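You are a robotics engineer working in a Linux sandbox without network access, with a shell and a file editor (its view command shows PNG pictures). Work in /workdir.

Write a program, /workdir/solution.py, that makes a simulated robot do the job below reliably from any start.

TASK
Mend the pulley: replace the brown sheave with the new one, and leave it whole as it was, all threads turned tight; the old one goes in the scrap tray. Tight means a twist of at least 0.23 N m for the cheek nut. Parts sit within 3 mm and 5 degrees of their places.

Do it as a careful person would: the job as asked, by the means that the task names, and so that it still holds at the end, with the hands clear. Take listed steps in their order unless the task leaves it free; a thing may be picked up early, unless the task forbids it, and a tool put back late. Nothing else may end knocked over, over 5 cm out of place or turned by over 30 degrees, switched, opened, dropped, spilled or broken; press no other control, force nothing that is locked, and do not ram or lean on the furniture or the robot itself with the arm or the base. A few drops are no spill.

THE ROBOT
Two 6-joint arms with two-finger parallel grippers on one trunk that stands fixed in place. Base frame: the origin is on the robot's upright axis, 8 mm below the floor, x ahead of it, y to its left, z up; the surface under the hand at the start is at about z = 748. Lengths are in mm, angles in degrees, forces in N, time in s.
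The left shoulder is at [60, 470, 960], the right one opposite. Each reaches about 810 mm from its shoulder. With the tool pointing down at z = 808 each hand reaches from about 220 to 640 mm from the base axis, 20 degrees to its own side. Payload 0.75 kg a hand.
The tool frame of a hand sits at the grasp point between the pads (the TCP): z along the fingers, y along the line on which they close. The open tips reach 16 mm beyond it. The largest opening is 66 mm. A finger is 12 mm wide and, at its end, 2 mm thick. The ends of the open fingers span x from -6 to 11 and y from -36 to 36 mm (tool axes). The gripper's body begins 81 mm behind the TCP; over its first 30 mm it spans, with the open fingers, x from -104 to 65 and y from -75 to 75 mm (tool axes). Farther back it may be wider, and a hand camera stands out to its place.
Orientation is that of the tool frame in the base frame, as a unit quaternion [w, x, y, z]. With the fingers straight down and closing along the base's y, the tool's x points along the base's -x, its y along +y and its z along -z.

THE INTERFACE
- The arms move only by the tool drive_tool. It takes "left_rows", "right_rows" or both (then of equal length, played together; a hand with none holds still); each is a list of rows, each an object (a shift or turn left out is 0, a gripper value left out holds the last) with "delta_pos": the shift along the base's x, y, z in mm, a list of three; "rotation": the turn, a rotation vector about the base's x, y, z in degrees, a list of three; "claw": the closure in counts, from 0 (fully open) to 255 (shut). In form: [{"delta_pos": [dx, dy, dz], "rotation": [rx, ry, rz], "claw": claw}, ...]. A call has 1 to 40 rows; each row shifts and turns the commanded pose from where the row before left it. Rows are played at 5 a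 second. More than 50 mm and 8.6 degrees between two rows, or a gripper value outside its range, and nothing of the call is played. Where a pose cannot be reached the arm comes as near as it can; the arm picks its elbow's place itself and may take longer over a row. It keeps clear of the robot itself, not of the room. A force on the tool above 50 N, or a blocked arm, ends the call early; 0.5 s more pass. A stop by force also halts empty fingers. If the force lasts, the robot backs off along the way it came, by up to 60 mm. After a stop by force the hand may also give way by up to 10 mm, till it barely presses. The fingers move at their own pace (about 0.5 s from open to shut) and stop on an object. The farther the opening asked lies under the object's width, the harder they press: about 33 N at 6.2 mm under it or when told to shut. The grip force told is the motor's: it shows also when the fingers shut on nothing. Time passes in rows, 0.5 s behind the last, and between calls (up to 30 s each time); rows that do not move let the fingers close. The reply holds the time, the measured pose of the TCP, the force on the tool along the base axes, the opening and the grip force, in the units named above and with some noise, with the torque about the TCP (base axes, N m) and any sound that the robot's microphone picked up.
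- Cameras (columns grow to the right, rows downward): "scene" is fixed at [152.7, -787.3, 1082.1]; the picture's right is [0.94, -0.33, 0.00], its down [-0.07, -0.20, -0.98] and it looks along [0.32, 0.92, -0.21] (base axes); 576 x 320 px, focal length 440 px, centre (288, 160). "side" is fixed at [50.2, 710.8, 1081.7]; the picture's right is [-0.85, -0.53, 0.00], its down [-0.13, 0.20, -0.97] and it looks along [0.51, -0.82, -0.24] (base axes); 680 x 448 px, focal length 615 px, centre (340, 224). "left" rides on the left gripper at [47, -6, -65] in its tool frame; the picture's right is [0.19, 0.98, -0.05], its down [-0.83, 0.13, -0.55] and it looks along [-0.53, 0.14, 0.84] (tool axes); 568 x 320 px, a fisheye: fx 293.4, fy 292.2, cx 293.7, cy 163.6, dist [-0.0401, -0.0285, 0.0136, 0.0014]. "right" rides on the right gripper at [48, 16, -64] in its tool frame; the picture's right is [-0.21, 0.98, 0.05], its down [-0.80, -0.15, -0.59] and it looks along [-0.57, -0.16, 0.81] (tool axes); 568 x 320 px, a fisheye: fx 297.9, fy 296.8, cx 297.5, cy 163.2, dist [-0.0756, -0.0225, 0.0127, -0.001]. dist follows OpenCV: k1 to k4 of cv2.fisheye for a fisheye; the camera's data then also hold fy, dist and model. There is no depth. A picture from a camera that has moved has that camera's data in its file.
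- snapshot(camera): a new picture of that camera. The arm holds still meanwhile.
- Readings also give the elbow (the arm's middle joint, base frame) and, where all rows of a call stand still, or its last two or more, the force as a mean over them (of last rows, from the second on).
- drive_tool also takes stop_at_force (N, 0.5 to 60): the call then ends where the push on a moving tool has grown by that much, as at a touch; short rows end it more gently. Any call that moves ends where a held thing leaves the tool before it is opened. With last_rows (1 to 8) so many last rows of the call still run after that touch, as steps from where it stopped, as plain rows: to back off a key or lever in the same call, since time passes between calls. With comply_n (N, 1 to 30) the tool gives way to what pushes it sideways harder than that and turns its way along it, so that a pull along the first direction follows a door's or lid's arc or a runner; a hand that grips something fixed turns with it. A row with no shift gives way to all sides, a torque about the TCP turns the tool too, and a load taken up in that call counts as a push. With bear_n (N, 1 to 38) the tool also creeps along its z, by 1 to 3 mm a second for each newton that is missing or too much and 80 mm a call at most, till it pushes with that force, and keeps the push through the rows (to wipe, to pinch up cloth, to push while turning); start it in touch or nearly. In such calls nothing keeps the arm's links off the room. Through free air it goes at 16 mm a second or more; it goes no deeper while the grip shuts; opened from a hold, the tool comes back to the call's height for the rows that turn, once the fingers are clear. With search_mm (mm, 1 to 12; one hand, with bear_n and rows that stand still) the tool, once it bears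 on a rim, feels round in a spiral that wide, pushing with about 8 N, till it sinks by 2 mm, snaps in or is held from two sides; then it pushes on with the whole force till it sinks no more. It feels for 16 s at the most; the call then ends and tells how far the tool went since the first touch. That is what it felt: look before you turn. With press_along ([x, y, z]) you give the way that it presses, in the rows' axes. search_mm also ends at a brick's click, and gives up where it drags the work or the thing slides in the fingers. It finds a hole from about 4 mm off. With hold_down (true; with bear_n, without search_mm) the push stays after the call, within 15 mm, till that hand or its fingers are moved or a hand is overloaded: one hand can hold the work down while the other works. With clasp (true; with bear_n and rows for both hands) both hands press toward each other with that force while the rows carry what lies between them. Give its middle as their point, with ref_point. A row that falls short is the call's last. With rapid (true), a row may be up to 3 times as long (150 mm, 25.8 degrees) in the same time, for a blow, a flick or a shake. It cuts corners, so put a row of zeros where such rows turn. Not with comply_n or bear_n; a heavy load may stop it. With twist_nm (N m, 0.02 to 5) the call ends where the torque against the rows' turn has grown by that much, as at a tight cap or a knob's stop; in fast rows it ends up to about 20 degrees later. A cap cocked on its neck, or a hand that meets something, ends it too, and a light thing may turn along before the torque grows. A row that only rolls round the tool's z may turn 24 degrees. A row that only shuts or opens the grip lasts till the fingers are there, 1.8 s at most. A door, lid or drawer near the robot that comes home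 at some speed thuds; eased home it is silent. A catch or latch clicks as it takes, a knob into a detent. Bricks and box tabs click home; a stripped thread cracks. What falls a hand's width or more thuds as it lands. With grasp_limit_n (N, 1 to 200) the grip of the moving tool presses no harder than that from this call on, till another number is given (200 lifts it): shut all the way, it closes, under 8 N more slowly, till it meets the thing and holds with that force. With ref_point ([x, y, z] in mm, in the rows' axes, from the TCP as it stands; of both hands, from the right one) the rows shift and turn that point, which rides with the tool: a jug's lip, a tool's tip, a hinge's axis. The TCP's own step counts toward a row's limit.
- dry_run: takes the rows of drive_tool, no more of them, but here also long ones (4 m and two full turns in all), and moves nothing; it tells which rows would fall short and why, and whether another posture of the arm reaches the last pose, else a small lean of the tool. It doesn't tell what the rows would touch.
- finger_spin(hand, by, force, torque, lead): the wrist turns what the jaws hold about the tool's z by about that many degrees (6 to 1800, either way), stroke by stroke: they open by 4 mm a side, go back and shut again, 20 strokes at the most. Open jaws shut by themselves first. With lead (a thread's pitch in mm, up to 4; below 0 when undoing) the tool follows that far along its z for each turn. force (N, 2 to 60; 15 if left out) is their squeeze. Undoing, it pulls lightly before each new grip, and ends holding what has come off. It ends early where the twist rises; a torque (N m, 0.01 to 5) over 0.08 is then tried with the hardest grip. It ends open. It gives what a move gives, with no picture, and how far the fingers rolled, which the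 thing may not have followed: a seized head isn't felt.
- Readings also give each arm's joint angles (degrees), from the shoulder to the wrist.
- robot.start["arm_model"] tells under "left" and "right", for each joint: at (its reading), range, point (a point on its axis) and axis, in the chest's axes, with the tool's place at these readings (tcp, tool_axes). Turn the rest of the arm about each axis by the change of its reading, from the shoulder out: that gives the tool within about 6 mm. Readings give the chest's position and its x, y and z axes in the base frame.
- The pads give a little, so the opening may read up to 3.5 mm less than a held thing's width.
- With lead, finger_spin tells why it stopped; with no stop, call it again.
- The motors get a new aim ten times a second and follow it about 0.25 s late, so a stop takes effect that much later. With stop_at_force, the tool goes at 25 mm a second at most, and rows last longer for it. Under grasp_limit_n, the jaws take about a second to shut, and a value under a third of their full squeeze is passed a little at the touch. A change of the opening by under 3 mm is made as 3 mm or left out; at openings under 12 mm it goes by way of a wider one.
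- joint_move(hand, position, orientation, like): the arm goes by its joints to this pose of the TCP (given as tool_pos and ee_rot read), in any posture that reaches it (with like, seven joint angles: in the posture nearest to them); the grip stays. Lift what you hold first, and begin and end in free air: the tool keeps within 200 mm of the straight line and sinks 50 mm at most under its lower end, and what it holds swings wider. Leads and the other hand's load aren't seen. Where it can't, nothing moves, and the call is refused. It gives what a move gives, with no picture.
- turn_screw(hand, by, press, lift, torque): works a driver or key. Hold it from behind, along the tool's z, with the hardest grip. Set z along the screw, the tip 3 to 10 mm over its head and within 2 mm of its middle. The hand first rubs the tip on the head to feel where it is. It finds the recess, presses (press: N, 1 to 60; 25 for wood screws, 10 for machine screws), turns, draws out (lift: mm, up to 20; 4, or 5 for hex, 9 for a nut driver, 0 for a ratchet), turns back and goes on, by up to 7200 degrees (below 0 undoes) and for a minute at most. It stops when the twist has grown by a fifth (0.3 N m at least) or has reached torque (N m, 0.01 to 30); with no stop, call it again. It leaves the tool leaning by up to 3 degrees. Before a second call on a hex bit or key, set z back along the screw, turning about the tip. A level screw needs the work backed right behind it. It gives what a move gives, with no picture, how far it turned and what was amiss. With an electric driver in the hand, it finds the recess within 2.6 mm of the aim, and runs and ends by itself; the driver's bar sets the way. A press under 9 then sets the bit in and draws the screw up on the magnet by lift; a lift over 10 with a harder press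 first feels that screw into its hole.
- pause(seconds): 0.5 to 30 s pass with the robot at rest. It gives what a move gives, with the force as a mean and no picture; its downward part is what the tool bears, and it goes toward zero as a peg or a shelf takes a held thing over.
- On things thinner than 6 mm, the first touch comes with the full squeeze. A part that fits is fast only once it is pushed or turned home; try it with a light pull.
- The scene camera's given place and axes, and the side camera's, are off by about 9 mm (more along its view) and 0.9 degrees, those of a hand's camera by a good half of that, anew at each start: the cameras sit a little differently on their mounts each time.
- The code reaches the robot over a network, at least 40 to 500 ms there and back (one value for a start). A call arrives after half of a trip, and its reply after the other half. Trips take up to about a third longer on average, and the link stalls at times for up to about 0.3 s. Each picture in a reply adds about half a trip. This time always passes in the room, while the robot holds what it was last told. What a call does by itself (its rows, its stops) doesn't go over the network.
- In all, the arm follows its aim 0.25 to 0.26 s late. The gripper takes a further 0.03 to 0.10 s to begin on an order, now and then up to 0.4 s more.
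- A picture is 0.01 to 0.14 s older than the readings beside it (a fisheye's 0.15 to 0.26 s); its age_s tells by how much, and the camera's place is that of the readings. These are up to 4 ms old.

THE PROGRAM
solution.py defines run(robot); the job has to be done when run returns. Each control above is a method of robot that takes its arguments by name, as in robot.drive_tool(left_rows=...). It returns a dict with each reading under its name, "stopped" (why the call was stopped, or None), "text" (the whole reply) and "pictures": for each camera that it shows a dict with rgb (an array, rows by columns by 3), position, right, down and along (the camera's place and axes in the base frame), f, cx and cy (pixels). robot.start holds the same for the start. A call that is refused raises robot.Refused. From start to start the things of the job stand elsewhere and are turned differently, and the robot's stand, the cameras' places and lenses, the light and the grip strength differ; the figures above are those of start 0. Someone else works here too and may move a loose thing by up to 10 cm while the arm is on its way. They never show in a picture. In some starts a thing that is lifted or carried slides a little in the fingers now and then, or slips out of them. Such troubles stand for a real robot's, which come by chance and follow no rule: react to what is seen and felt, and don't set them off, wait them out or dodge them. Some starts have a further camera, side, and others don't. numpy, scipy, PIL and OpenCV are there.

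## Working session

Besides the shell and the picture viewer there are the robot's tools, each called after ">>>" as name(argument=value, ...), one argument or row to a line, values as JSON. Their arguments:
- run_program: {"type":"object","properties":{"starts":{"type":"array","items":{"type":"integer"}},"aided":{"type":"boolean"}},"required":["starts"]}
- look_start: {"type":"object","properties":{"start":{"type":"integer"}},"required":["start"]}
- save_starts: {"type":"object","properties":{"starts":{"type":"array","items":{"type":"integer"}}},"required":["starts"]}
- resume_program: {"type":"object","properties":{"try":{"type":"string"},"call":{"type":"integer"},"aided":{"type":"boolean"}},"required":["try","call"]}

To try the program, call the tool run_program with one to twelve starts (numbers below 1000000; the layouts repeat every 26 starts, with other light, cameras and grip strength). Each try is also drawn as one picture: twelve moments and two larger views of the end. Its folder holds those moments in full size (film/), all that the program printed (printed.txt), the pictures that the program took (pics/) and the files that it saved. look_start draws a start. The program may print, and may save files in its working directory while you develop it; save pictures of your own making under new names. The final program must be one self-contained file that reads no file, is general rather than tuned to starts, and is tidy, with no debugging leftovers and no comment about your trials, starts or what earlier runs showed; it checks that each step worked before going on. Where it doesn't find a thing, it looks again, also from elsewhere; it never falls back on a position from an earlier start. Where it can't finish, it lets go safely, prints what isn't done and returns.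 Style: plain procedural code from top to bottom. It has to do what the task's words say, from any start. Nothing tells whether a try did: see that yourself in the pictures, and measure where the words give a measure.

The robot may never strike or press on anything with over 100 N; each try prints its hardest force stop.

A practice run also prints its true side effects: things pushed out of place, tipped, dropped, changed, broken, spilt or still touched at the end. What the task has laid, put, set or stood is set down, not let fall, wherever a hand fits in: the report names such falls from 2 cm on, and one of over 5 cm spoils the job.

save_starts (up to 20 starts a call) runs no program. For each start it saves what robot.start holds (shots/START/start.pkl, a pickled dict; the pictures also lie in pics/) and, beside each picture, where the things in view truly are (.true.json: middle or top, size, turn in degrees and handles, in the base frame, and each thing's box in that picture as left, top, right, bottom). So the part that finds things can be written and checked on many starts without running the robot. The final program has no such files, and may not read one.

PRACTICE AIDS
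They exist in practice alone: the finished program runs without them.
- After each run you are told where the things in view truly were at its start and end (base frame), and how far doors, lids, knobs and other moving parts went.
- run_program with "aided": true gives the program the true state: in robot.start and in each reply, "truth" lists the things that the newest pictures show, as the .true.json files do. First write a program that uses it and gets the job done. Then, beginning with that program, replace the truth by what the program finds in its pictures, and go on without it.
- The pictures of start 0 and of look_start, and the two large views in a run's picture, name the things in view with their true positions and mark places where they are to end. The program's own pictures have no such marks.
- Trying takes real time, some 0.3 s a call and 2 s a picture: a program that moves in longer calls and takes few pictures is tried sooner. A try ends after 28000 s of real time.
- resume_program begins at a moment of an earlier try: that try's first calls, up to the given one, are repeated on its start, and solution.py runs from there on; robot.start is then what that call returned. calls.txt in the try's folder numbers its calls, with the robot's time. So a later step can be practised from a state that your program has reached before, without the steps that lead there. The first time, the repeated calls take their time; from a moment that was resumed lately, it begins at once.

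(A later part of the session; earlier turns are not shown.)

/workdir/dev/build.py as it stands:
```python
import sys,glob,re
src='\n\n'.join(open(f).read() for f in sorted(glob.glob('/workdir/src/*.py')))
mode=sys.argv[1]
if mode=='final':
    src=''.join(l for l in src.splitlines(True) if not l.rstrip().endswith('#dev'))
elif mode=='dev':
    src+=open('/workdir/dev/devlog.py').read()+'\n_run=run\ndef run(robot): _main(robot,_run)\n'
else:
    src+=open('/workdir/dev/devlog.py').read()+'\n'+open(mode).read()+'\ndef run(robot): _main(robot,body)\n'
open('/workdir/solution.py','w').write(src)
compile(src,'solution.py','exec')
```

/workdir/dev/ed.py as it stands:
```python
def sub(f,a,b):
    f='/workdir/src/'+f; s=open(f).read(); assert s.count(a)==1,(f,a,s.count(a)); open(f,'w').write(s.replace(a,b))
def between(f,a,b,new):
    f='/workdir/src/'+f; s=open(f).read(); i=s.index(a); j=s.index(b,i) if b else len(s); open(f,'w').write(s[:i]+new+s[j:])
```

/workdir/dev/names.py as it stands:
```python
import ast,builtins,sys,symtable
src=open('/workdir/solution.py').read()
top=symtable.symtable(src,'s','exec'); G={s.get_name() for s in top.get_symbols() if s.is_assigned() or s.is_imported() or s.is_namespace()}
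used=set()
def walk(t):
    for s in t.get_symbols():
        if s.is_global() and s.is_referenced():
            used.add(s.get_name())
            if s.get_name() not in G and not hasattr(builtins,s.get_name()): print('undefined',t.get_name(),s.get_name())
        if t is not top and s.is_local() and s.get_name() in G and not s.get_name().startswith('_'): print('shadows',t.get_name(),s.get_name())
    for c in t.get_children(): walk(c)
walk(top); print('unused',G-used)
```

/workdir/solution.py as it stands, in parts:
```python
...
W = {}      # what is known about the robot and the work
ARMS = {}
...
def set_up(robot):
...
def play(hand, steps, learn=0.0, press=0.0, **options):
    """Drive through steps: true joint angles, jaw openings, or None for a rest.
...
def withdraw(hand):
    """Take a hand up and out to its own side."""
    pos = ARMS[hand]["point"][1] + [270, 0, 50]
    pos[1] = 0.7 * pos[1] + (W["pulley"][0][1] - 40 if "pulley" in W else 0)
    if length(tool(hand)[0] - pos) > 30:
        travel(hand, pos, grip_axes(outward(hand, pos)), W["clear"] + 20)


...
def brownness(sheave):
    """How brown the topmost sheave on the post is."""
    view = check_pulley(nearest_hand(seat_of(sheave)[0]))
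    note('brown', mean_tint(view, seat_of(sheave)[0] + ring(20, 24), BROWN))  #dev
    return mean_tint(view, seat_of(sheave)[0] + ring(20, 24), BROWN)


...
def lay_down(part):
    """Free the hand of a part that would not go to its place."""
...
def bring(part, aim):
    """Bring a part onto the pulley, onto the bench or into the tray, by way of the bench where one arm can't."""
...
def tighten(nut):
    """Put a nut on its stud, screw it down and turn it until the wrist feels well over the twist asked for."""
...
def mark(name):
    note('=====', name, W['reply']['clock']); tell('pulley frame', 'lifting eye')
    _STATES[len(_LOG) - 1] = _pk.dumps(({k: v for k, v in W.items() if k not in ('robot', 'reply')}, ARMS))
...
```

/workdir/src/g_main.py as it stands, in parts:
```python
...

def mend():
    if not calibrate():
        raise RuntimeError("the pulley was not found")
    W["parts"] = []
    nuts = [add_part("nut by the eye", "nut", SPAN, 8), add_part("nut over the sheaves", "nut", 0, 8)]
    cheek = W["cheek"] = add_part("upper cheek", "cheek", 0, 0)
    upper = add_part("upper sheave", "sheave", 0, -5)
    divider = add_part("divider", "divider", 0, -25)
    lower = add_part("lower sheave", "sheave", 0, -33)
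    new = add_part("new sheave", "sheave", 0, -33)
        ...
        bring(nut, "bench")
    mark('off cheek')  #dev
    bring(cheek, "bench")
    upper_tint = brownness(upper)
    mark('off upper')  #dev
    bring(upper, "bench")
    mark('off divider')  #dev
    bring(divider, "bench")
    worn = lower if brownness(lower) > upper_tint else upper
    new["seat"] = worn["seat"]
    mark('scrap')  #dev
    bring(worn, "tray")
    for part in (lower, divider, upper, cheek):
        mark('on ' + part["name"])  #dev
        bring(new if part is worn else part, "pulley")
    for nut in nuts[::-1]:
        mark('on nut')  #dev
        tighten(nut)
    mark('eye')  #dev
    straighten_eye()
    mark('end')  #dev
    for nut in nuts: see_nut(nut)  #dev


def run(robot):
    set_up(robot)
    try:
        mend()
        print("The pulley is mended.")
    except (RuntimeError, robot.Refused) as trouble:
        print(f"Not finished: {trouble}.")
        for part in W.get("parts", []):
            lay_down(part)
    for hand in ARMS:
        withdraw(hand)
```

View /workdir/view/a.png

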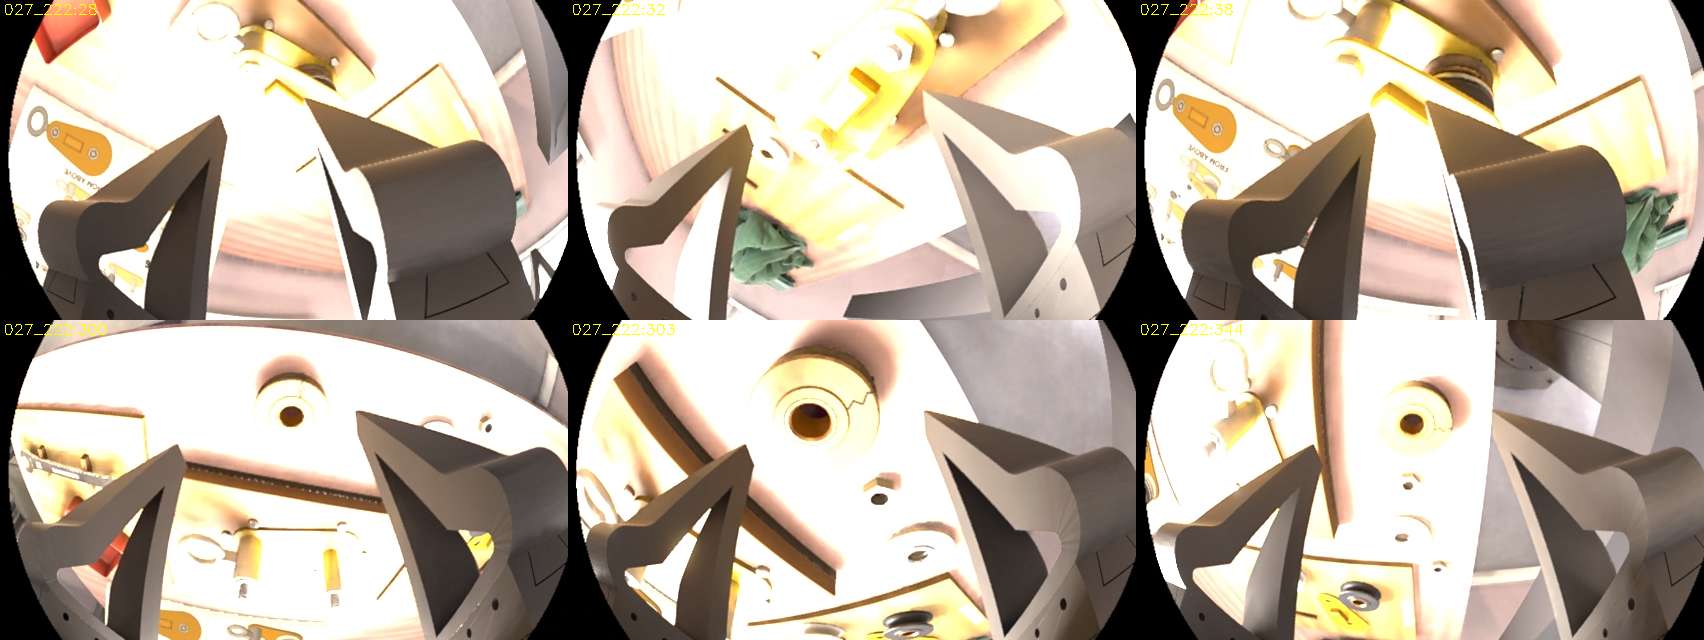

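```bash
cd /workdir && python3 - <<'EOF'
import sys
sys.path.insert(0,'dev')
from ed import *
sub('g_main.py','''    worn = lower if brownness(lower) > upper_tint else upper
    new["seat"] = worn["seat"]
    mark('scrap')  #dev
    bring(worn, "tray")
''','''    worn = lower if brownness(lower) > upper_tint else upper
    new["seat"] = worn["seat"]
    to_do.pop(0)
    mark('scrap')  #dev
    bring(worn, "tray")
    to_do.pop(0)
''')
sub('g_main.py','''        bring(new if part is worn else part, "pulley")
''','''        bring(new if part is worn else part, "pulley")
    to_do.pop(0)
''')
sub('g_main.py','''        tighten(nut)
''','''        tighten(nut)
    to_do.pop(0)
''')
sub('g_main.py','''def mend():
''','''def mend(to_do):
    """Do the job, striking each finished step off the list."""
''')
between('g_main.py','def run(robot):',None,'''def run(robot):
    set_up(robot)
    to_do = ["take the pulley apart", "put the brown sheave in the scrap tray", "build the pulley up with the new sheave",
             "tighten the nuts", "line up the lifting eye"]
    try:
        mend(to_do)
        print("The pulley is mended.")
    except (RuntimeError, ValueError, robot.Refused) as trouble:
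        print(f"Not finished: {trouble}. Still to do: {'; '.join(to_do)}.")
        for part in W.get("parts", []):
            lay_down(part)
        for hand, arm in ARMS.items():
            play(hand, [arm["opening"] + 8])
    for hand in ARMS:
        withdraw(hand)
''')
EOF
tail -n 65 src/g_main.py; python3 dev/build.py final && python3 dev/names.py | grep -v shadows; grep -nE 'note\(|mark\(|tell\(|_free|_back|_fwd|#dev|open\(|truth' solution.py; awk 'length>125' solution.py | wc -l; wc -l solution.py; python3 -m pyflakes solution.py 2>&1 | head
```

```text
# ---------------------------------------------------------------- the job

def mend(to_do):
    """Do the job, striking each finished step off the list."""
    if not calibrate():
        raise RuntimeError("the pulley was not found")
    W["parts"] = []
    nuts = [add_part("nut by the eye", "nut", SPAN, 8), add_part("nut over the sheaves", "nut", 0, 8)]
    cheek = W["cheek"] = add_part("upper cheek", "cheek", 0, 0)
    upper = add_part("upper sheave", "sheave", 0, -5)
    divider = add_part("divider", "divider", 0, -25)
    lower = add_part("lower sheave", "sheave", 0, -33)
    new = add_part("new sheave", "sheave", 0, -33)
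    new["where"] = "lost"
    survey(new)
    W["handover"] = blocks_of(lower, free_spot(lower, list(ARMS)))
    for part in (cheek, upper, divider, *nuts):
        part["spot"] = free_spot(part, [nearest_hand(seat_of(part)[0] + W["pulley"][1] @ part["grip"])])
    for nut in nuts:
        mark('undo')  #dev
        undo(nut)
        bring(nut, "bench")
    mark('off cheek')  #dev
    bring(cheek, "bench")
    upper_tint = brownness(upper)
    mark('off upper')  #dev
    bring(upper, "bench")
    mark('off divider')  #dev
    bring(divider, "bench")
    worn = lower if brownness(lower) > upper_tint else upper
    new["seat"] = worn["seat"]
    to_do.pop(0)
    mark('scrap')  #dev
    bring(worn, "tray")
    to_do.pop(0)
    for part in (lower, divider, upper, cheek):
        mark('on ' + part["name"])  #dev
        bring(new if part is worn else part, "pulley")
    to_do.pop(0)
    for nut in nuts[::-1]:
        mark('on nut')  #dev
        tighten(nut)
    to_do.pop(0)
    mark('eye')  #dev
    straighten_eye()
    mark('end')  #dev
    for nut in nuts: see_nut(nut)  #dev


def run(robot):
    set_up(robot)
    to_do = ["take the pulley apart", "put the brown sheave in the scrap tray", "build the pulley up with the new sheave",
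             "tighten the nuts", "line up the lifting eye"]
    try:
        mend(to_do)
        print("The pulley is mended.")
    except (RuntimeError, ValueError, robot.Refused) as trouble:
        print(f"Not finished: {trouble}. Still to do: {'; '.join(to_do)}.")
        for part in W.get("parts", []):
            lay_down(part)
        for hand, arm in ARMS.items():
            play(hand, [arm["opening"] + 8])
    for hand in ARMS:
        withdraw(hand)
unused {'run'}
1
1509 solution.py
python3.13: No module named pyflakes
```

```bash
cd /workdir
cp -r src dev/src_bak9; cp solution.py dev/final_v1.py
```

```text
(no output)
```

>>> run_program(
  starts=[1000,1001,1002,1003,1004,1005,1006,1007,1008,1009,1010,1011],
)

```text
start 1000: the program ran to its end; ended at 1248 s after 720 calls; force stops 0; side effects: none; picture: runs/028_start1000/film.png
truly, at the start (base frame, mm): new sheave middle [353.0, 234.0, 758.0], turned 61.0 degrees; divider disc middle [478.0, 118.0, 792.0], turned -87.0 degrees; black sheave middle [478.0, 118.0, 806.0], turned -87.0 degrees; lifting eye middle [484.0, 8.0, 792.0], turned -87.0 degrees; upper cheek middle [480.0, 85.0, 825.0], turned -87.0 degrees; cheek nut middle [478.0, 118.0, 828.0], turned 176.0 degrees; cheek nut middle [482.0, 38.0, 825.0], turned -87.0 degrees; brown sheave middle [478.0, 118.0, 778.0], turned -87.0 degrees; pulley scrap top [523.0, -184.0, 752.0], turned 20.0 degrees; pulley spanner middle [418.0, -213.0, 761.0], turned -80.0 degrees; pulley parts board middle [487.0, -201.0, 749.0], turned -80.0 degrees; scrap tray middle [523.0, -184.0, 763.0], turned 20.0 degrees; pulley frame middle [480.0, 85.0, 798.0], turned -87.0 degrees; pulley jig middle [480.0, 68.0, 754.0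], turned -87.0 degrees; pulley parts board middle [475.0, 338.0, 748.0], turned -83.0 degrees
truly, at the end (base frame, mm): new sheave middle [479.0, 117.0, 778.0], turned 67.0 degrees; divider disc middle [479.0, 117.0, 792.0], turned -81.0 degrees; black sheave middle [479.0, 117.0, 806.0], turned -78.0 degrees; lifting eye middle [483.0, 8.0, 792.0], turned -87.0 degrees; upper cheek middle [481.0, 85.0, 825.0], turned -89.0 degrees; cheek nut middle [479.0, 117.0, 825.0], turned -160.0 degrees; cheek nut middle [482.0, 38.0, 825.0], turned 92.0 degrees; brown sheave middle [523.0, -183.0, 762.0], turned -77.0 degrees; pulley scrap top [523.0, -184.0, 752.0], turned 20.0 degrees; pulley spanner middle [418.0, -213.0, 761.0], turned -80.0 degrees; pulley parts board middle [487.0, -201.0, 749.0], turned -80.0 degrees; pulley parts board middle [476.0, 338.0, 748.0], turned -83.0 degrees; green work t-shirt middle [452.0, 597.0, 780.0], its own corners (two of the hem, then the upper outer ends) [[314.0, 634.0, 741.0], [451.0, 615.0, 740.0], [369.0, 516.0, 742.0], [379.0, 672.0, 740.0]], the middle of its top edge [592.0, 594.0, 748.0], 13% lying open; scrap tray middle [523.0, -184.0, 763.0], turned 20.0 degrees; pulley frame middle [480.0, 85.0, 798.0], turned -88.0 degrees; pulley jig middle [481.0, 69.0, 754.0], turned -87.0 degrees
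The pulley is mended.

start 1001: the program ran to its end; ended at 1490 s after 868 calls; force stops 0; side effects: none; picture: runs/028_start1001/film.png
truly, at the start (base frame, mm): new sheave middle [330.0, 248.0, 752.0], turned 120.0 degrees; divider disc middle [466.0, 31.0, 786.0], turned -91.0 degrees; black sheave middle [466.0, 31.0, 800.0], turned -91.0 degrees; lifting eye middle [465.0, -79.0, 786.0], turned -91.0 degrees; upper cheek middle [466.0, -2.0, 818.0], turned -91.0 degrees; cheek nut middle [466.0, 31.0, 819.0], turned -91.0 degrees; cheek nut middle [465.0, -49.0, 821.0], turned -164.0 degrees; brown sheave middle [466.0, 31.0, 772.0], turned -91.0 degrees; pulley scrap top [475.0, -284.0, 746.0], turned -45.0 degrees; pulley parts board middle [448.0, 253.0, 741.0], turned -90.0 degrees; pulley frame middle [466.0, -2.0, 792.0], turned -91.0 degrees; pulley spanner middle [354.0, -274.0, 755.0], turned -91.0 degrees; pulley jig middle [466.0, -19.0, 747.0], turned -91.0 degrees; pulley parts board middle [425.0, -276.0, 742.0], turned -91.0 degrees; scrap tray middle [475.0, -284.0, 757.0], turned -45.0 degrees; green work t-shirt middle [464.0, 549.0, 774.0], its own corners (two of the hem, then the upper outer ends) [[330.0, 595.0, 734.0], [465.0, 567.0, 734.0], [377.0, 474.0, 735.0], [396.0, 629.0, 734.0]], the middle of its top edge [604.0, 537.0, 742.0], 13% lying open
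truly, at the end (base frame, mm): new sheave middle [468.0, 30.0, 772.0], turned 100.0 degrees; divider disc middle [468.0, 30.0, 786.0], turned -57.0 degrees; black sheave middle [468.0, 30.0, 800.0], turned -108.0 degrees; lifting eye middle [465.0, -79.0, 786.0], turned -91.0 degrees; upper cheek middle [467.0, -2.0, 818.0], turned -92.0 degrees; cheek nut middle [468.0, 31.0, 819.0], turned -166.0 degrees; cheek nut middle [465.0, -49.0, 819.0], turned -111.0 degrees; brown sheave middle [476.0, -284.0, 756.0], turned -147.0 degrees; pulley scrap top [475.0, -284.0, 746.0], turned -45.0 degrees; pulley spanner middle [354.0, -274.0, 755.0], turned -91.0 degrees; pulley parts board middle [425.0, -276.0, 742.0], turned -91.0 degrees; scrap tray middle [475.0, -284.0, 757.0], turned -45.0 degrees; pulley parts board middle [448.0, 253.0, 741.0], turned -90.0 degrees; green work t-shirt middle [464.0, 549.0, 774.0], its own corners (two of the hem, then the upper outer ends) [[330.0, 595.0, 734.0], [465.0, 567.0, 734.0], [377.0, 474.0, 735.0], [396.0, 629.0, 734.0]], the middle of its top edge [604.0, 537.0, 742.0], 13% lying open; pulley frame middle [466.0, -2.0, 792.0], turned -92.0 degrees; pulley jig middle [466.0, -19.0, 747.0], turned -91.0 degrees
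The pulley is mended.

start 1002: the program ran to its end; ended at 1223 s after 714 calls; force stops 0; side effects: none; picture: runs/028_start1002/film.png
truly, at the start (base frame, mm): new sheave middle [485.0, 263.0, 755.0], turned 177.0 degrees; divider disc middle [446.0, 110.0, 789.0], turned -94.0 degrees; black sheave middle [446.0, 110.0, 803.0], turned -94.0 degrees; lifting eye middle [439.0, 1.0, 789.0], turned -94.0 degrees; upper cheek middle [444.0, 78.0, 821.0], turned -94.0 degrees; cheek nut middle [446.0, 110.0, 823.0], turned 115.0 degrees; cheek nut middle [441.0, 30.0, 822.0], turned -94.0 degrees; brown sheave middle [446.0, 110.0, 775.0], turned -94.0 degrees; pulley scrap top [517.0, -195.0, 749.0], turned -38.0 degrees; pulley spanner middle [399.0, -201.0, 758.0], turned -92.0 degrees; pulley frame middle [444.0, 78.0, 795.0], turned -94.0 degrees; pulley parts board middle [469.0, -204.0, 745.0], turned -92.0 degrees; pulley jig middle [443.0, 61.0, 750.0], turned -94.0 degrees; pulley parts board middle [454.0, 355.0, 744.0], turned -90.0 degrees; scrap tray middle [517.0, -195.0, 760.0], turned -38.0 degrees
truly, at the end (base frame, mm): new sheave middle [447.0, 112.0, 775.0], turned 159.0 degrees; divider disc middle [447.0, 112.0, 789.0], turned -86.0 degrees; black sheave middle [447.0, 111.0, 803.0], turned -88.0 degrees; lifting eye middle [437.0, 2.0, 789.0], turned -97.0 degrees; upper cheek middle [444.0, 79.0, 821.0], turned -95.0 degrees; cheek nut middle [447.0, 111.0, 822.0], turned -83.0 degrees; cheek nut middle [440.0, 32.0, 822.0], turned -143.0 degrees; brown sheave middle [518.0, -194.0, 759.0], turned -145.0 degrees; pulley scrap top [517.0, -195.0, 749.0], turned -38.0 degrees; pulley spanner middle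 [399.0, -201.0, 758.0], turned -92.0 degrees; pulley parts board middle [455.0, 355.0, 744.0], turned -90.0 degrees; pulley parts board middle [469.0, -204.0, 745.0], turned -92.0 degrees; scrap tray middle [517.0, -195.0, 760.0], turned -38.0 degrees; green work t-shirt middle [427.0, 612.0, 777.0], its own corners (two of the hem, then the upper outer ends) [[289.0, 650.0, 738.0], [426.0, 631.0, 737.0], [344.0, 532.0, 739.0], [354.0, 688.0, 737.0]], the middle of its top edge [567.0, 610.0, 745.0], 13% lying open; pulley frame middle [444.0, 79.0, 795.0], turned -95.0 degrees; pulley jig middle [443.0, 61.0, 750.0], turned -94.0 degrees
The pulley is mended.

start 1003: the program ran to its end; ended at 1228 s after 760 calls; force stops 0; side effects: none; picture: runs/028_start1003/film.png
truly, at the start (base frame, mm): new sheave middle [397.0, 235.0, 756.0], turned -38.0 degrees; divider disc middle [450.0, 49.0, 790.0], turned -93.0 degrees; black sheave middle [450.0, 49.0, 804.0], turned -93.0 degrees; lifting eye middle [445.0, -60.0, 790.0], turned -93.0 degrees; upper cheek middle [448.0, 17.0, 823.0], turned -93.0 degrees; cheek nut middle [450.0, 49.0, 823.0], turned -93.0 degrees; cheek nut middle [446.0, -31.0, 825.0], turned -10.0 degrees; brown sheave middle [450.0, 49.0, 776.0], turned -93.0 degrees; pulley scrap top [452.0, -280.0, 750.0], turned 39.0 degrees; pulley frame middle [448.0, 17.0, 796.0], turned -93.0 degrees; pulley spanner middle [342.0, -260.0, 759.0], turned -90.0 degrees; pulley jig middle [448.0, 0.0, 752.0], turned -93.0 degrees; pulley parts board middle [412.0, -260.0, 747.0], turned -90.0 degrees; scrap tray middle [452.0, -280.0, 761.0], turned 39.0 degrees; pulley parts board middle [437.0, 303.0, 746.0], turned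 -91.0 degrees
truly, at the end (base frame, mm): new sheave middle [452.0, 49.0, 776.0], turned -51.0 degrees; divider disc middle [451.0, 48.0, 790.0], turned -93.0 degrees; black sheave middle [451.0, 49.0, 804.0], turned -87.0 degrees; lifting eye middle [444.0, -61.0, 790.0], turned -94.0 degrees; upper cheek middle [450.0, 16.0, 823.0], turned -94.0 degrees; cheek nut middle [451.0, 49.0, 823.0], turned 93.0 degrees; cheek nut middle [446.0, -31.0, 823.0], turned 108.0 degrees; brown sheave middle [454.0, -280.0, 760.0], turned 178.0 degrees; pulley scrap top [452.0, -280.0, 750.0], turned 39.0 degrees; pulley spanner middle [342.0, -260.0, 759.0], turned -90.0 degrees; pulley parts board middle [412.0, -260.0, 747.0], turned -90.0 degrees; scrap tray middle [452.0, -280.0, 761.0], turned 39.0 degrees; pulley parts board middle [437.0, 303.0, 746.0], turned -91.0 degrees; green work t-shirt middle [459.0, 572.0, 778.0], its own corners (two of the hem, then the upper outer ends) [[325.0, 621.0, 739.0], [460.0, 590.0, 738.0], [370.0, 499.0, 740.0], [393.0, 653.0, 738.0]], the middle of its top edge [598.0, 557.0, 746.0], 13% lying open; pulley frame middle [449.0, 16.0, 796.0], turned -94.0 degrees; pulley jig middle [448.0, 0.0, 752.0], turned -93.0 degrees
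The pulley is mended.

start 1004: the program ran to its end; ended at 1297 s after 803 calls; force stops 0; side effects: none; picture: runs/028_start1004/film.png
truly, at the start (base frame, mm): new sheave middle [336.0, 300.0, 754.0], turned 110.0 degrees; divider disc middle [482.0, 96.0, 788.0], turned -86.0 degrees; black sheave middle [482.0, 96.0, 802.0], turned -86.0 degrees; lifting eye middle [490.0, -13.0, 788.0], turned -86.0 degrees; upper cheek middle [484.0, 64.0, 820.0], turned -86.0 degrees; cheek nut middle [482.0, 96.0, 822.0], turned -94.0 degrees; cheek nut middle [488.0, 16.0, 821.0], turned -86.0 degrees; brown sheave middle [482.0, 96.0, 774.0], turned -86.0 degrees; pulley scrap top [529.0, -229.0, 748.0], turned -68.0 degrees; pulley spanner middle [424.0, -224.0, 757.0], turned -81.0 degrees; pulley frame middle [484.0, 64.0, 794.0], turned -86.0 degrees; pulley parts board middle [494.0, -213.0, 744.0], turned -81.0 degrees; pulley jig middle [486.0, 47.0, 749.0], turned -86.0 degrees; scrap tray middle [529.0, -229.0, 759.0], turned -68.0 degrees; pulley parts board middle [433.0, 341.0, 743.0], turned -90.0 degrees
truly, at the end (base frame, mm): new sheave middle [484.0, 96.0, 774.0], turned 88.0 degrees; divider disc middle [484.0, 97.0, 788.0], turned -89.0 degrees; black sheave middle [483.0, 97.0, 802.0], turned -98.0 degrees; lifting eye middle [488.0, -13.0, 788.0], turned -88.0 degrees; upper cheek middle [485.0, 65.0, 820.0], turned -88.0 degrees; cheek nut middle [484.0, 97.0, 821.0], turned 43.0 degrees; cheek nut middle [487.0, 17.0, 821.0], turned 32.0 degrees; brown sheave middle [528.0, -230.0, 758.0], turned -127.0 degrees; pulley scrap top [529.0, -229.0, 748.0], turned -68.0 degrees; pulley spanner middle [424.0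, -224.0, 757.0], turned -81.0 degrees; pulley parts board middle [433.0, 341.0, 743.0], turned -90.0 degrees; pulley parts board middle [494.0, -213.0, 744.0], turned -81.0 degrees; scrap tray middle [529.0, -229.0, 759.0], turned -68.0 degrees; green work t-shirt middle [435.0, 601.0, 776.0], its own corners (two of the hem, then the upper outer ends) [[296.0, 632.0, 737.0], [434.0, 619.0, 736.0], [356.0, 517.0, 738.0], [359.0, 673.0, 736.0]], the middle of its top edge [575.0, 604.0, 744.0], 13% lying open; pulley frame middle [485.0, 64.0, 794.0], turned -87.0 degrees; pulley jig middle [486.0, 47.0, 749.0], turned -86.0 degrees
The pulley is mended.

start 1005: the program ran to its end; ended at 1329 s after 840 calls; force stops 0; side effects: none; picture: runs/028_start1005/film.png
truly, at the start (base frame, mm): new sheave middle [331.0, 116.0, 761.0], turned 87.0 degrees; divider disc middle [420.0, -10.0, 795.0], turned -93.0 degrees; black sheave middle [420.0, -10.0, 809.0], turned -93.0 degrees; lifting eye middle [415.0, -119.0, 795.0], turned -93.0 degrees; upper cheek middle [419.0, -42.0, 827.0], turned -93.0 degrees; cheek nut middle [420.0, -10.0, 829.0], turned 82.0 degrees; cheek nut middle [416.0, -90.0, 831.0], turned -164.0 degrees; brown sheave middle [420.0, -10.0, 781.0], turned -93.0 degrees; pulley scrap top [481.0, -342.0, 755.0], turned 147.0 degrees; pulley spanner middle [350.0, -345.0, 764.0], turned -90.0 degrees; pulley frame middle [419.0, -42.0, 801.0], turned -93.0 degrees; pulley parts board middle [420.0, -344.0, 751.0], turned -90.0 degrees; pulley parts board middle [438.0, 202.0, 750.0], turned -94.0 degrees; scrap tray middle [481.0, -342.0, 766.0], turned 147.0 degrees; pulley jig middle [418.0, -59.0, 756.0],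 turned -93.0 degrees; leaflet middle [711.0, -107.0, 875.0], turned -88.0 degrees
truly, at the end (base frame, mm): new sheave middle [422.0, -10.0, 781.0], turned 77.0 degrees; divider disc middle [422.0, -10.0, 795.0], turned 174.0 degrees; black sheave middle [422.0, -10.0, 809.0], turned -112.0 degrees; lifting eye middle [414.0, -119.0, 795.0], turned -94.0 degrees; upper cheek middle [420.0, -41.0, 827.0], turned -94.0 degrees; cheek nut middle [422.0, -9.0, 828.0], turned 16.0 degrees; cheek nut middle [416.0, -89.0, 828.0], turned -57.0 degrees; brown sheave middle [479.0, -341.0, 765.0], turned -133.0 degrees; pulley scrap top [481.0, -342.0, 755.0], turned 147.0 degrees; pulley spanner middle [350.0, -345.0, 764.0], turned -90.0 degrees; pulley parts board middle [420.0, -344.0, 751.0], turned -90.0 degrees; pulley parts board middle [438.0, 202.0, 750.0], turned -94.0 degrees; scrap tray middle [481.0, -342.0, 766.0], turned 147.0 degrees; green work t-shirt middle [434.0, 482.0, 783.0], its own corners (two of the hem, then the upper outer ends) [[299.0, 528.0, 744.0], [434.0, 500.0, 743.0], [347.0, 407.0, 745.0], [366.0, 562.0, 743.0]], the middle of its top edge [573.0, 471.0, 751.0], 13% lying open; pulley frame middle [419.0, -42.0, 801.0], turned -94.0 degrees; pulley jig middle [418.0, -59.0, 756.0], turned -93.0 degrees
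The pulley is mended.

start 1006: the program ran to its end; ended at 1219 s after 765 calls; force stops 0; side effects: none; picture: runs/028_start1006/film.png
truly, at the start (base frame, mm): new sheave middle [494.0, 308.0, 752.0], turned 160.0 degrees; divider disc middle [503.0, 171.0, 786.0], turned -91.0 degrees; black sheave middle [503.0, 171.0, 800.0], turned -91.0 degrees; lifting eye middle [500.0, 62.0, 786.0], turned -91.0 degrees; upper cheek middle [502.0, 139.0, 819.0], turned -91.0 degrees; cheek nut middle [503.0, 171.0, 821.0], turned 24.0 degrees; cheek nut middle [501.0, 91.0, 822.0], turned -134.0 degrees; brown sheave middle [503.0, 171.0, 772.0], turned -91.0 degrees; pulley scrap top [571.0, -121.0, 746.0], turned 176.0 degrees; pulley parts board middle [456.0, 399.0, 742.0], turned -85.0 degrees; pulley frame middle [502.0, 139.0, 792.0], turned -91.0 degrees; pulley spanner middle [463.0, -150.0, 755.0], turned -79.0 degrees; green work t-shirt middle [457.0, 679.0, 774.0], its own corners (two of the hem, then the upper outer ends) [[319.0, 713.0, 735.0], [456.0, 697.0, 734.0], [377.0, 596.0, 736.0], [383.0, 752.0, 734.0]], the middle of its top edge [597.0, 679.0, 742.0], 13% lying open; pulley jig middle [502.0, 122.0, 748.0], turned -91.0 degrees; pulley parts board middle [532.0, -138.0, 743.0], turned -79.0 degrees; scrap tray middle [571.0, -121.0, 757.0], turned 176.0 degrees
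truly, at the end (base frame, mm): new sheave middle [504.0, 170.0, 772.0], turned 146.0 degrees; divider disc middle [504.0, 170.0, 786.0], turned -97.0 degrees; black sheave middle [504.0, 170.0, 800.0], turned -92.0 degrees; lifting eye middle [499.0, 61.0, 786.0], turned -94.0 degrees; upper cheek middle [503.0, 138.0, 819.0], turned -93.0 degrees; cheek nut middle [504.0, 171.0, 819.0], turned 167.0 degrees; cheek nut middle [501.0, 91.0, 819.0], turned 157.0 degrees; brown sheave middle [573.0, -122.0, 756.0], turned -106.0 degrees; pulley scrap top [573.0, -122.0, 746.0], turned 176.0 degrees; pulley spanner middle [463.0, -150.0, 755.0], turned -79.0 degrees; pulley parts board middle [456.0, 398.0, 742.0], turned -85.0 degrees; pulley parts board middle [532.0, -138.0, 743.0], turned -79.0 degrees; green work t-shirt middle [457.0, 679.0, 774.0], its own corners (two of the hem, then the upper outer ends) [[319.0, 713.0, 735.0], [456.0, 697.0, 734.0], [377.0, 596.0, 736.0], [383.0, 752.0, 734.0]], the middle of its top edge [597.0, 679.0, 742.0], 13% lying open; scrap tray middle [573.0, -122.0, 757.0], turned 176.0 degrees; pulley frame middle [503.0, 138.0, 792.0], turned -92.0 degrees; pulley jig middle [502.0, 122.0, 748.0], turned -92.0 degrees
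The pulley is mended.

start 1007: the program ran to its end; ended at 1088 s after 689 calls; force stops 0; side effects: none; picture: runs/028_start1007/film.png
truly, at the start (base frame, mm): new sheave middle [468.0, 188.0, 755.0], turned 39.0 degrees; divider disc middle [416.0, -91.0, 789.0], turned -78.0 degrees; black sheave middle [416.0, -91.0, 803.0], turned -78.0 degrees; lifting eye middle [440.0, -198.0, 789.0], turned -78.0 degrees; upper cheek middle [423.0, -122.0, 821.0], turned -78.0 degrees; cheek nut middle [416.0, -91.0, 822.0], turned -78.0 degrees; cheek nut middle [434.0, -169.0, 822.0], turned 36.0 degrees; brown sheave middle [416.0, -91.0, 775.0], turned -78.0 degrees; pulley scrap top [448.0, -404.0, 749.0], turned 112.0 degrees; pulley frame middle [423.0, -122.0, 795.0], turned -78.0 degrees; pulley jig middle [427.0, -139.0, 750.0], turned -78.0 degrees; pulley spanner middle [313.0, -407.0, 758.0], turned -96.0 degrees; scrap tray middle [448.0, -404.0, 760.0], turned 112.0 degrees; pulley parts board middle [383.0, -414.0, 745.0], turned -96.0 degrees; pulley parts board middle [491.0, 158.0, 744.0], turned -98.0 degrees; green work t-shirt middle [494.0, 416.0, 777.0], its own corners (two of the hem, then the upper outer ends) [[364.0, 475.0, 737.0], [496.0, 434.0, 737.0], [399.0, 350.0, 738.0], [434.0, 502.0, 737.0]], the middle of its top edge [631.0, 390.0, 745.0], 13% lying open
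truly, at the end (base frame, mm): new sheave middle [418.0, -91.0, 775.0], turned -24.0 degrees; divider disc middle [418.0, -91.0, 789.0], turned -81.0 degrees; black sheave middle [418.0, -91.0, 803.0], turned -73.0 degrees; lifting eye middle [440.0, -198.0, 789.0], turned -77.0 degrees; upper cheek middle [424.0, -123.0, 821.0], turned -79.0 degrees; cheek nut middle [418.0, -91.0, 822.0], turned 71.0 degrees; cheek nut middle [433.0, -169.0, 822.0], turned 119.0 degrees; brown sheave middle [448.0, -404.0, 759.0], turned -107.0 degrees; pulley scrap top [448.0, -404.0, 749.0], turned 112.0 degrees; pulley spanner middle [313.0, -407.0, 758.0], turned -96.0 degrees; pulley parts board middle [383.0, -414.0, 745.0], turned -96.0 degrees; scrap tray middle [448.0, -404.0, 760.0], turned 112.0 degrees; pulley parts board middle [491.0, 158.0, 744.0], turned -98.0 degrees; green work t-shirt middle [494.0, 416.0, 777.0], its own corners (two of the hem, then the upper outer ends) [[364.0, 475.0, 737.0], [496.0, 434.0, 737.0], [399.0, 350.0, 738.0], [434.0, 502.0, 737.0]], the middle of its top edge [631.0, 390.0, 745.0], 13% lying open; pulley frame middle [424.0, -123.0, 795.0], turned -79.0 degrees; pulley jig middle [427.0, -139.0, 750.0], turned -78.0 degrees
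The pulley is mended.

start 1008: the program ran to its end; ended at 1135 s after 692 calls; force stops 0; side effects: none; picture: runs/028_start1008/film.png
truly, at the start (base frame, mm): new sheave middle [385.0, 102.0, 754.0], turned 96.0 degrees; divider disc middle [425.0, -69.0, 788.0], turned -85.0 degrees; black sheave middle [425.0, -69.0, 802.0], turned -85.0 degrees; lifting eye middle [435.0, -178.0, 788.0], turned -85.0 degrees; upper cheek middle [428.0, -101.0, 821.0], turned -85.0 degrees; cheek nut middle [425.0, -69.0, 821.0], turned -85.0 degrees; cheek nut middle [433.0, -148.0, 822.0], turned 28.0 degrees; brown sheave middle [425.0, -69.0, 774.0], turned -85.0 degrees; pulley scrap top [455.0, -430.0, 748.0], turned -144.0 degrees; pulley frame middle [428.0, -101.0, 794.0], turned -85.0 degrees; pulley jig middle [430.0, -118.0, 750.0], turned -85.0 degrees; pulley parts board middle [482.0, 144.0, 744.0], turned -97.0 degrees; pulley spanner middle [335.0, -410.0, 757.0], turned -90.0 degrees; pulley parts board middle [405.0, -410.0, 745.0], turned -90.0 degrees; scrap tray middle [455.0, -430.0, 759.0], turned -144.0 degrees
truly, at the end (base frame, mm): new sheave middle [427.0, -69.0, 774.0], turned 70.0 degrees; divider disc middle [427.0, -68.0, 788.0], turned -85.0 degrees; black sheave middle [427.0, -69.0, 802.0], turned -89.0 degrees; lifting eye middle [436.0, -178.0, 788.0], turned -86.0 degrees; upper cheek middle [429.0, -102.0, 821.0], turned -85.0 degrees; cheek nut middle [427.0, -69.0, 821.0], turned -64.0 degrees; cheek nut middle [433.0, -148.0, 821.0], turned 178.0 degrees; brown sheave middle [456.0, -429.0, 758.0], turned -159.0 degrees; pulley scrap top [456.0, -429.0, 748.0], turned -144.0 degrees; pulley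 spanner middle [335.0, -410.0, 757.0], turned -90.0 degrees; pulley parts board middle [405.0, -410.0, 745.0], turned -90.0 degrees; scrap tray middle [456.0, -429.0, 759.0], turned -144.0 degrees; pulley parts board middle [482.0, 144.0, 744.0], turned -97.0 degrees; green work t-shirt middle [494.0, 420.0, 776.0], its own corners (two of the hem, then the upper outer ends) [[364.0, 478.0, 737.0], [497.0, 438.0, 737.0], [401.0, 353.0, 738.0], [433.0, 506.0, 736.0]], the middle of its top edge [632.0, 397.0, 744.0], 13% lying open; pulley frame middle [429.0, -101.0, 794.0], turned -85.0 degrees; pulley jig middle [430.0, -118.0, 750.0], turned -85.0 degrees
The pulley is mended.

start 1009: the program ran to its end; ended at 1152 s after 644 calls; force stops 0; side effects: none; picture: runs/028_start1009/film.png
truly, at the start (base frame, mm): new sheave middle [451.0, 430.0, 765.0], turned 44.0 degrees; divider disc middle [460.0, 183.0, 799.0], turned -69.0 degrees; black sheave middle [460.0, 183.0, 813.0], turned -69.0 degrees; lifting eye middle [500.0, 81.0, 799.0], turned -69.0 degrees; upper cheek middle [472.0, 153.0, 832.0], turned -69.0 degrees; cheek nut middle [460.0, 183.0, 833.0], turned -113.0 degrees; cheek nut middle [489.0, 109.0, 832.0], turned -69.0 degrees; brown sheave middle [460.0, 183.0, 785.0], turned -69.0 degrees; pulley scrap top [522.0, -163.0, 759.0], turned 106.0 degrees; pulley spanner middle [429.0, -146.0, 768.0], turned -93.0 degrees; pulley parts board middle [499.0, -149.0, 756.0], turned -93.0 degrees; scrap tray middle [522.0, -163.0, 770.0], turned 106.0 degrees; pulley frame middle [472.0, 153.0, 805.0], turned -69.0 degrees; pulley jig middle [478.0, 137.0, 761.0], turned -69.0 degrees
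truly, at the end (base frame, mm): new sheave middle [462.0, 183.0, 785.0], turned 16.0 degrees; divider disc middle [462.0, 184.0, 799.0], turned -67.0 degrees; black sheave middle [462.0, 184.0, 813.0], turned -73.0 degrees; lifting eye middle [499.0, 81.0, 799.0], turned -69.0 degrees; upper cheek middle [473.0, 153.0, 832.0], turned -70.0 degrees; cheek nut middle [462.0, 183.0, 832.0], turned 158.0 degrees; cheek nut middle [489.0, 108.0, 832.0], turned 99.0 degrees; brown sheave middle [524.0, -163.0, 769.0], turned -95.0 degrees; pulley scrap top [523.0, -163.0, 759.0], turned 106.0 degrees; pulley spanner middle [429.0, -146.0, 768.0], turned -93.0 degrees; pulley parts board middle [477.0, 414.0, 755.0], turned -91.0 degrees; pulley parts board middle [499.0, -149.0, 756.0], turned -93.0 degrees; scrap tray middle [523.0, -163.0, 770.0], turned 106.0 degrees; green work t-shirt middle [429.0, 668.0, 787.0], its own corners (two of the hem, then the upper outer ends) [[290.0, 703.0, 748.0], [428.0, 686.0, 747.0], [348.0, 586.0, 749.0], [354.0, 742.0, 747.0]], the middle of its top edge [568.0, 669.0, 755.0], 13% lying open; pulley frame middle [473.0, 153.0, 805.0], turned -70.0 degrees; pulley jig middle [479.0, 137.0, 761.0], turned -69.0 degrees
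The pulley is mended.

start 1010: the program ran to its end; ended at 1489 s after 769 calls; force stops 0; side effects: none; picture: runs/028_start1010/film.png
truly, at the start (base frame, mm): new sheave middle [350.0, 348.0, 761.0], turned 73.0 degrees; divider disc middle [512.0, 185.0, 795.0], turned -84.0 degrees; black sheave middle [512.0, 185.0, 809.0], turned -84.0 degrees; lifting eye middle [524.0, 76.0, 795.0], turned -84.0 degrees; upper cheek middle [516.0, 153.0, 827.0], turned -84.0 degrees; cheek nut middle [512.0, 185.0, 828.0], turned -84.0 degrees; cheek nut middle [521.0, 105.0, 828.0], turned -84.0 degrees; brown sheave middle [512.0, 185.0, 781.0], turned -84.0 degrees; pulley scrap top [546.0, -125.0, 755.0], turned -97.0 degrees; pulley spanner middle [435.0, -135.0, 764.0], turned -90.0 degrees; pulley parts board middle [505.0, -135.0, 751.0], turned -90.0 degrees; scrap tray middle [546.0, -125.0, 766.0], turned -97.0 degrees; pulley frame middle [516.0, 153.0, 801.0], turned -84.0 degrees; pulley jig middle [517.0, 136.0, 756.0], turned -84.0 degrees; pulley parts board middle [456.0, 404.0, 750.0], turned -85.0 degrees
truly, at the end (base frame, mm): new sheave middle [514.0, 185.0, 781.0], turned 53.0 degrees; divider disc middle [514.0, 185.0, 795.0], turned -85.0 degrees; black sheave middle [514.0, 185.0, 809.0], turned -80.0 degrees; lifting eye middle [524.0, 76.0, 795.0], turned -83.0 degrees; upper cheek middle [518.0, 153.0, 827.0], turned -85.0 degrees; cheek nut middle [514.0, 185.0, 828.0], turned 42.0 degrees; cheek nut middle [521.0, 105.0, 828.0], turned -136.0 degrees; brown sheave middle [548.0, -124.0, 765.0], turned -138.0 degrees; pulley scrap top [546.0, -125.0, 755.0], turned -97.0 degrees; pulley spanner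 middle [435.0, -135.0, 764.0], turned -90.0 degrees; pulley parts board middle [458.0, 408.0, 750.0], turned -85.0 degrees; pulley parts board middle [505.0, -135.0, 751.0], turned -90.0 degrees; green work t-shirt middle [454.0, 674.0, 783.0], its own corners (two of the hem, then the upper outer ends) [[315.0, 706.0, 744.0], [453.0, 692.0, 743.0], [375.0, 590.0, 745.0], [378.0, 746.0, 743.0]], the middle of its top edge [594.0, 677.0, 751.0], 13% lying open; scrap tray middle [546.0, -125.0, 766.0], turned -97.0 degrees; pulley frame middle [517.0, 153.0, 801.0], turned -85.0 degrees
The pulley is mended.

start 1011: the program ran to its end; ended at 2033 s after 1044 calls; force stops 0; side effects: none; picture: runs/028_start1011/film.png
truly, at the start (base frame, mm): new sheave middle [344.0, 214.0, 759.0], turned 145.0 degrees; divider disc middle [473.0, 76.0, 793.0], turned -80.0 degrees; black sheave middle [473.0, 76.0, 807.0], turned -80.0 degrees; lifting eye middle [492.0, -32.0, 793.0], turned -80.0 degrees; upper cheek middle [479.0, 44.0, 826.0], turned -80.0 degrees; cheek nut middle [473.0, 76.0, 828.0], turned -57.0 degrees; cheek nut middle [487.0, -3.0, 826.0], turned -80.0 degrees; brown sheave middle [473.0, 76.0, 779.0], turned -80.0 degrees; pulley scrap top [472.0, -245.0, 753.0], turned 103.0 degrees; pulley spanner middle [367.0, -235.0, 762.0], turned -105.0 degrees; pulley frame middle [479.0, 44.0, 799.0], turned -80.0 degrees; pulley parts board middle [435.0, -252.0, 750.0], turned -105.0 degrees; scrap tray middle [472.0, -245.0, 764.0], turned 103.0 degrees; pulley jig middle [482.0, 27.0, 755.0], turned -80.0 degrees; pulley parts board middle [476.0, 310.0, 749.0], turned -91.0 degrees
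truly, at the end (base frame, mm): new sheave middle [476.0, 76.0, 779.0], turned 149.0 degrees; divider disc middle [476.0, 76.0, 793.0], turned -80.0 degrees; black sheave middle [476.0, 76.0, 807.0], turned -79.0 degrees; lifting eye middle [491.0, -33.0, 793.0], turned -83.0 degrees; upper cheek middle [480.0, 43.0, 826.0], turned -81.0 degrees; cheek nut middle [475.0, 76.0, 826.0], turned -19.0 degrees; cheek nut middle [487.0, -3.0, 826.0], turned -115.0 degrees; brown sheave middle [470.0, -244.0, 763.0], turned -140.0 degrees; pulley scrap top [474.0, -244.0, 753.0], turned 102.0 degrees; pulley spanner middle [367.0, -235.0, 762.0], turned -105.0 degrees; pulley parts board middle [435.0, -252.0, 750.0], turned -105.0 degrees; scrap tray middle [474.0, -244.0, 764.0], turned 102.0 degrees; pulley parts board middle [476.0, 310.0, 749.0], turned -91.0 degrees; green work t-shirt middle [495.0, 560.0, 781.0], its own corners (two of the hem, then the upper outer ends) [[362.0, 613.0, 742.0], [496.0, 578.0, 742.0], [404.0, 489.0, 743.0], [431.0, 643.0, 741.0]], the middle of its top edge [633.0, 541.0, 749.0], 13% lying open; pulley frame middle [480.0, 44.0, 799.0], turned -81.0 degrees; pulley jig middle [483.0, 27.0, 755.0], turned -80.0 degrees
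The pulley is mended.
```

```bash
cd /workdir; ls runs/028_start1011 | head; head -c 1500 runs/028_start1011/calls.txt; echo; echo ....; for d in runs/028_start*; do echo $d $(grep -ciE 'thud' $d/calls.txt) $(grep -ciE 'left the tool' $d/calls.txt) $(grep -ciE 'crack' $d/calls.txt) $(grep -ciE 'stopped' $d/calls.txt); done
```

```text
calls.txt
film
film.png
pics
printed.txt
solution.py
1 2.4 s drive_tool
2 4.3 s drive_tool
3 4.7 s snapshot
4 7.5 s drive_tool
5 10.2 s drive_tool
6 10.6 s snapshot
7 41.1 s drive_tool
8 44.1 s drive_tool
9 44.6 s snapshot
10 47.1 s drive_tool
11 47.5 s snapshot
12 51.1 s drive_tool
13 51.5 s snapshot
14 55.6 s drive_tool
15 56.1 s snapshot
16 59.2 s drive_tool
17 59.6 s snapshot
18 64.8 s drive_tool
19 65.2 s snapshot
20 69.2 s drive_tool
21 69.6 s snapshot
22 73.7 s drive_tool
23 74.1 s snapshot
24 77.9 s drive_tool
25 78.3 s snapshot
26 83.2 s drive_tool
27 86.7 s drive_tool
28 87.1 s snapshot
29 89.6 s drive_tool
30 90.0 s snapshot
31 93.6 s drive_tool
32 94.0 s snapshot
33 98.1 s drive_tool
34 98.5 s snapshot
35 101.6 s drive_tool
36 102.0 s snapshot
37 106.8 s drive_tool
38 107.2 s snapshot
39 111.0 s drive_tool
40 111.3 s snapshot
41 115.5 s drive_tool
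42 115.8 s snapshot
43 119.6 s drive_tool
44 120.0 s snapshot
45 129.2 s drive_tool
46 132.9 s drive_tool
47 133.2 s snapshot
48 136.9 s drive_tool
49 137.3 s snapshot
50 139.4 s drive_tool
51 139.8 s snapshot
52 142.1 s drive_tool
53 145.6 s drive_tool
54 146.0 s snapshot
55 149.6 s drive_tool
56 150.0 s snapshot
57 152.1 s drive_tool
58 152.5 s snapshot
59 173.6 s drive_tool
60 177.2 s drive_tool
61 177.6 s snapshot
62 182.9 s drive_tool
63 183.3 s snapshot
64 187.7 s drive_tool
65 191.0 s drive_tool
66 191.4 s snapshot
67 193.3 s drive_tool
68 193.7 s snapshot
69 198.0 s drive_tool
70 198.3 s snapshot
71 202.9 s drive_tool
72 204.4 s drive_tool
73 205.7 s drive_tool
74 
....
runs/028_start1000 0 0 0 0
runs/028_start1001 0 0 0 0
runs/028_start1002 0 0 0 0
runs/028_start1003 0 0 0 0
runs/028_start1004 0 0 0 0
runs/028_start1005 0 0 0 0
runs/028_start1006 0 0 0 0
runs/028_start1007 0 0 0 0
runs/028_start1008 0 0 0 0
runs/028_start1009 0 0 0 0
runs/028_start1010 0 0 0 0
runs/028_start1011 0 0 0 0
```

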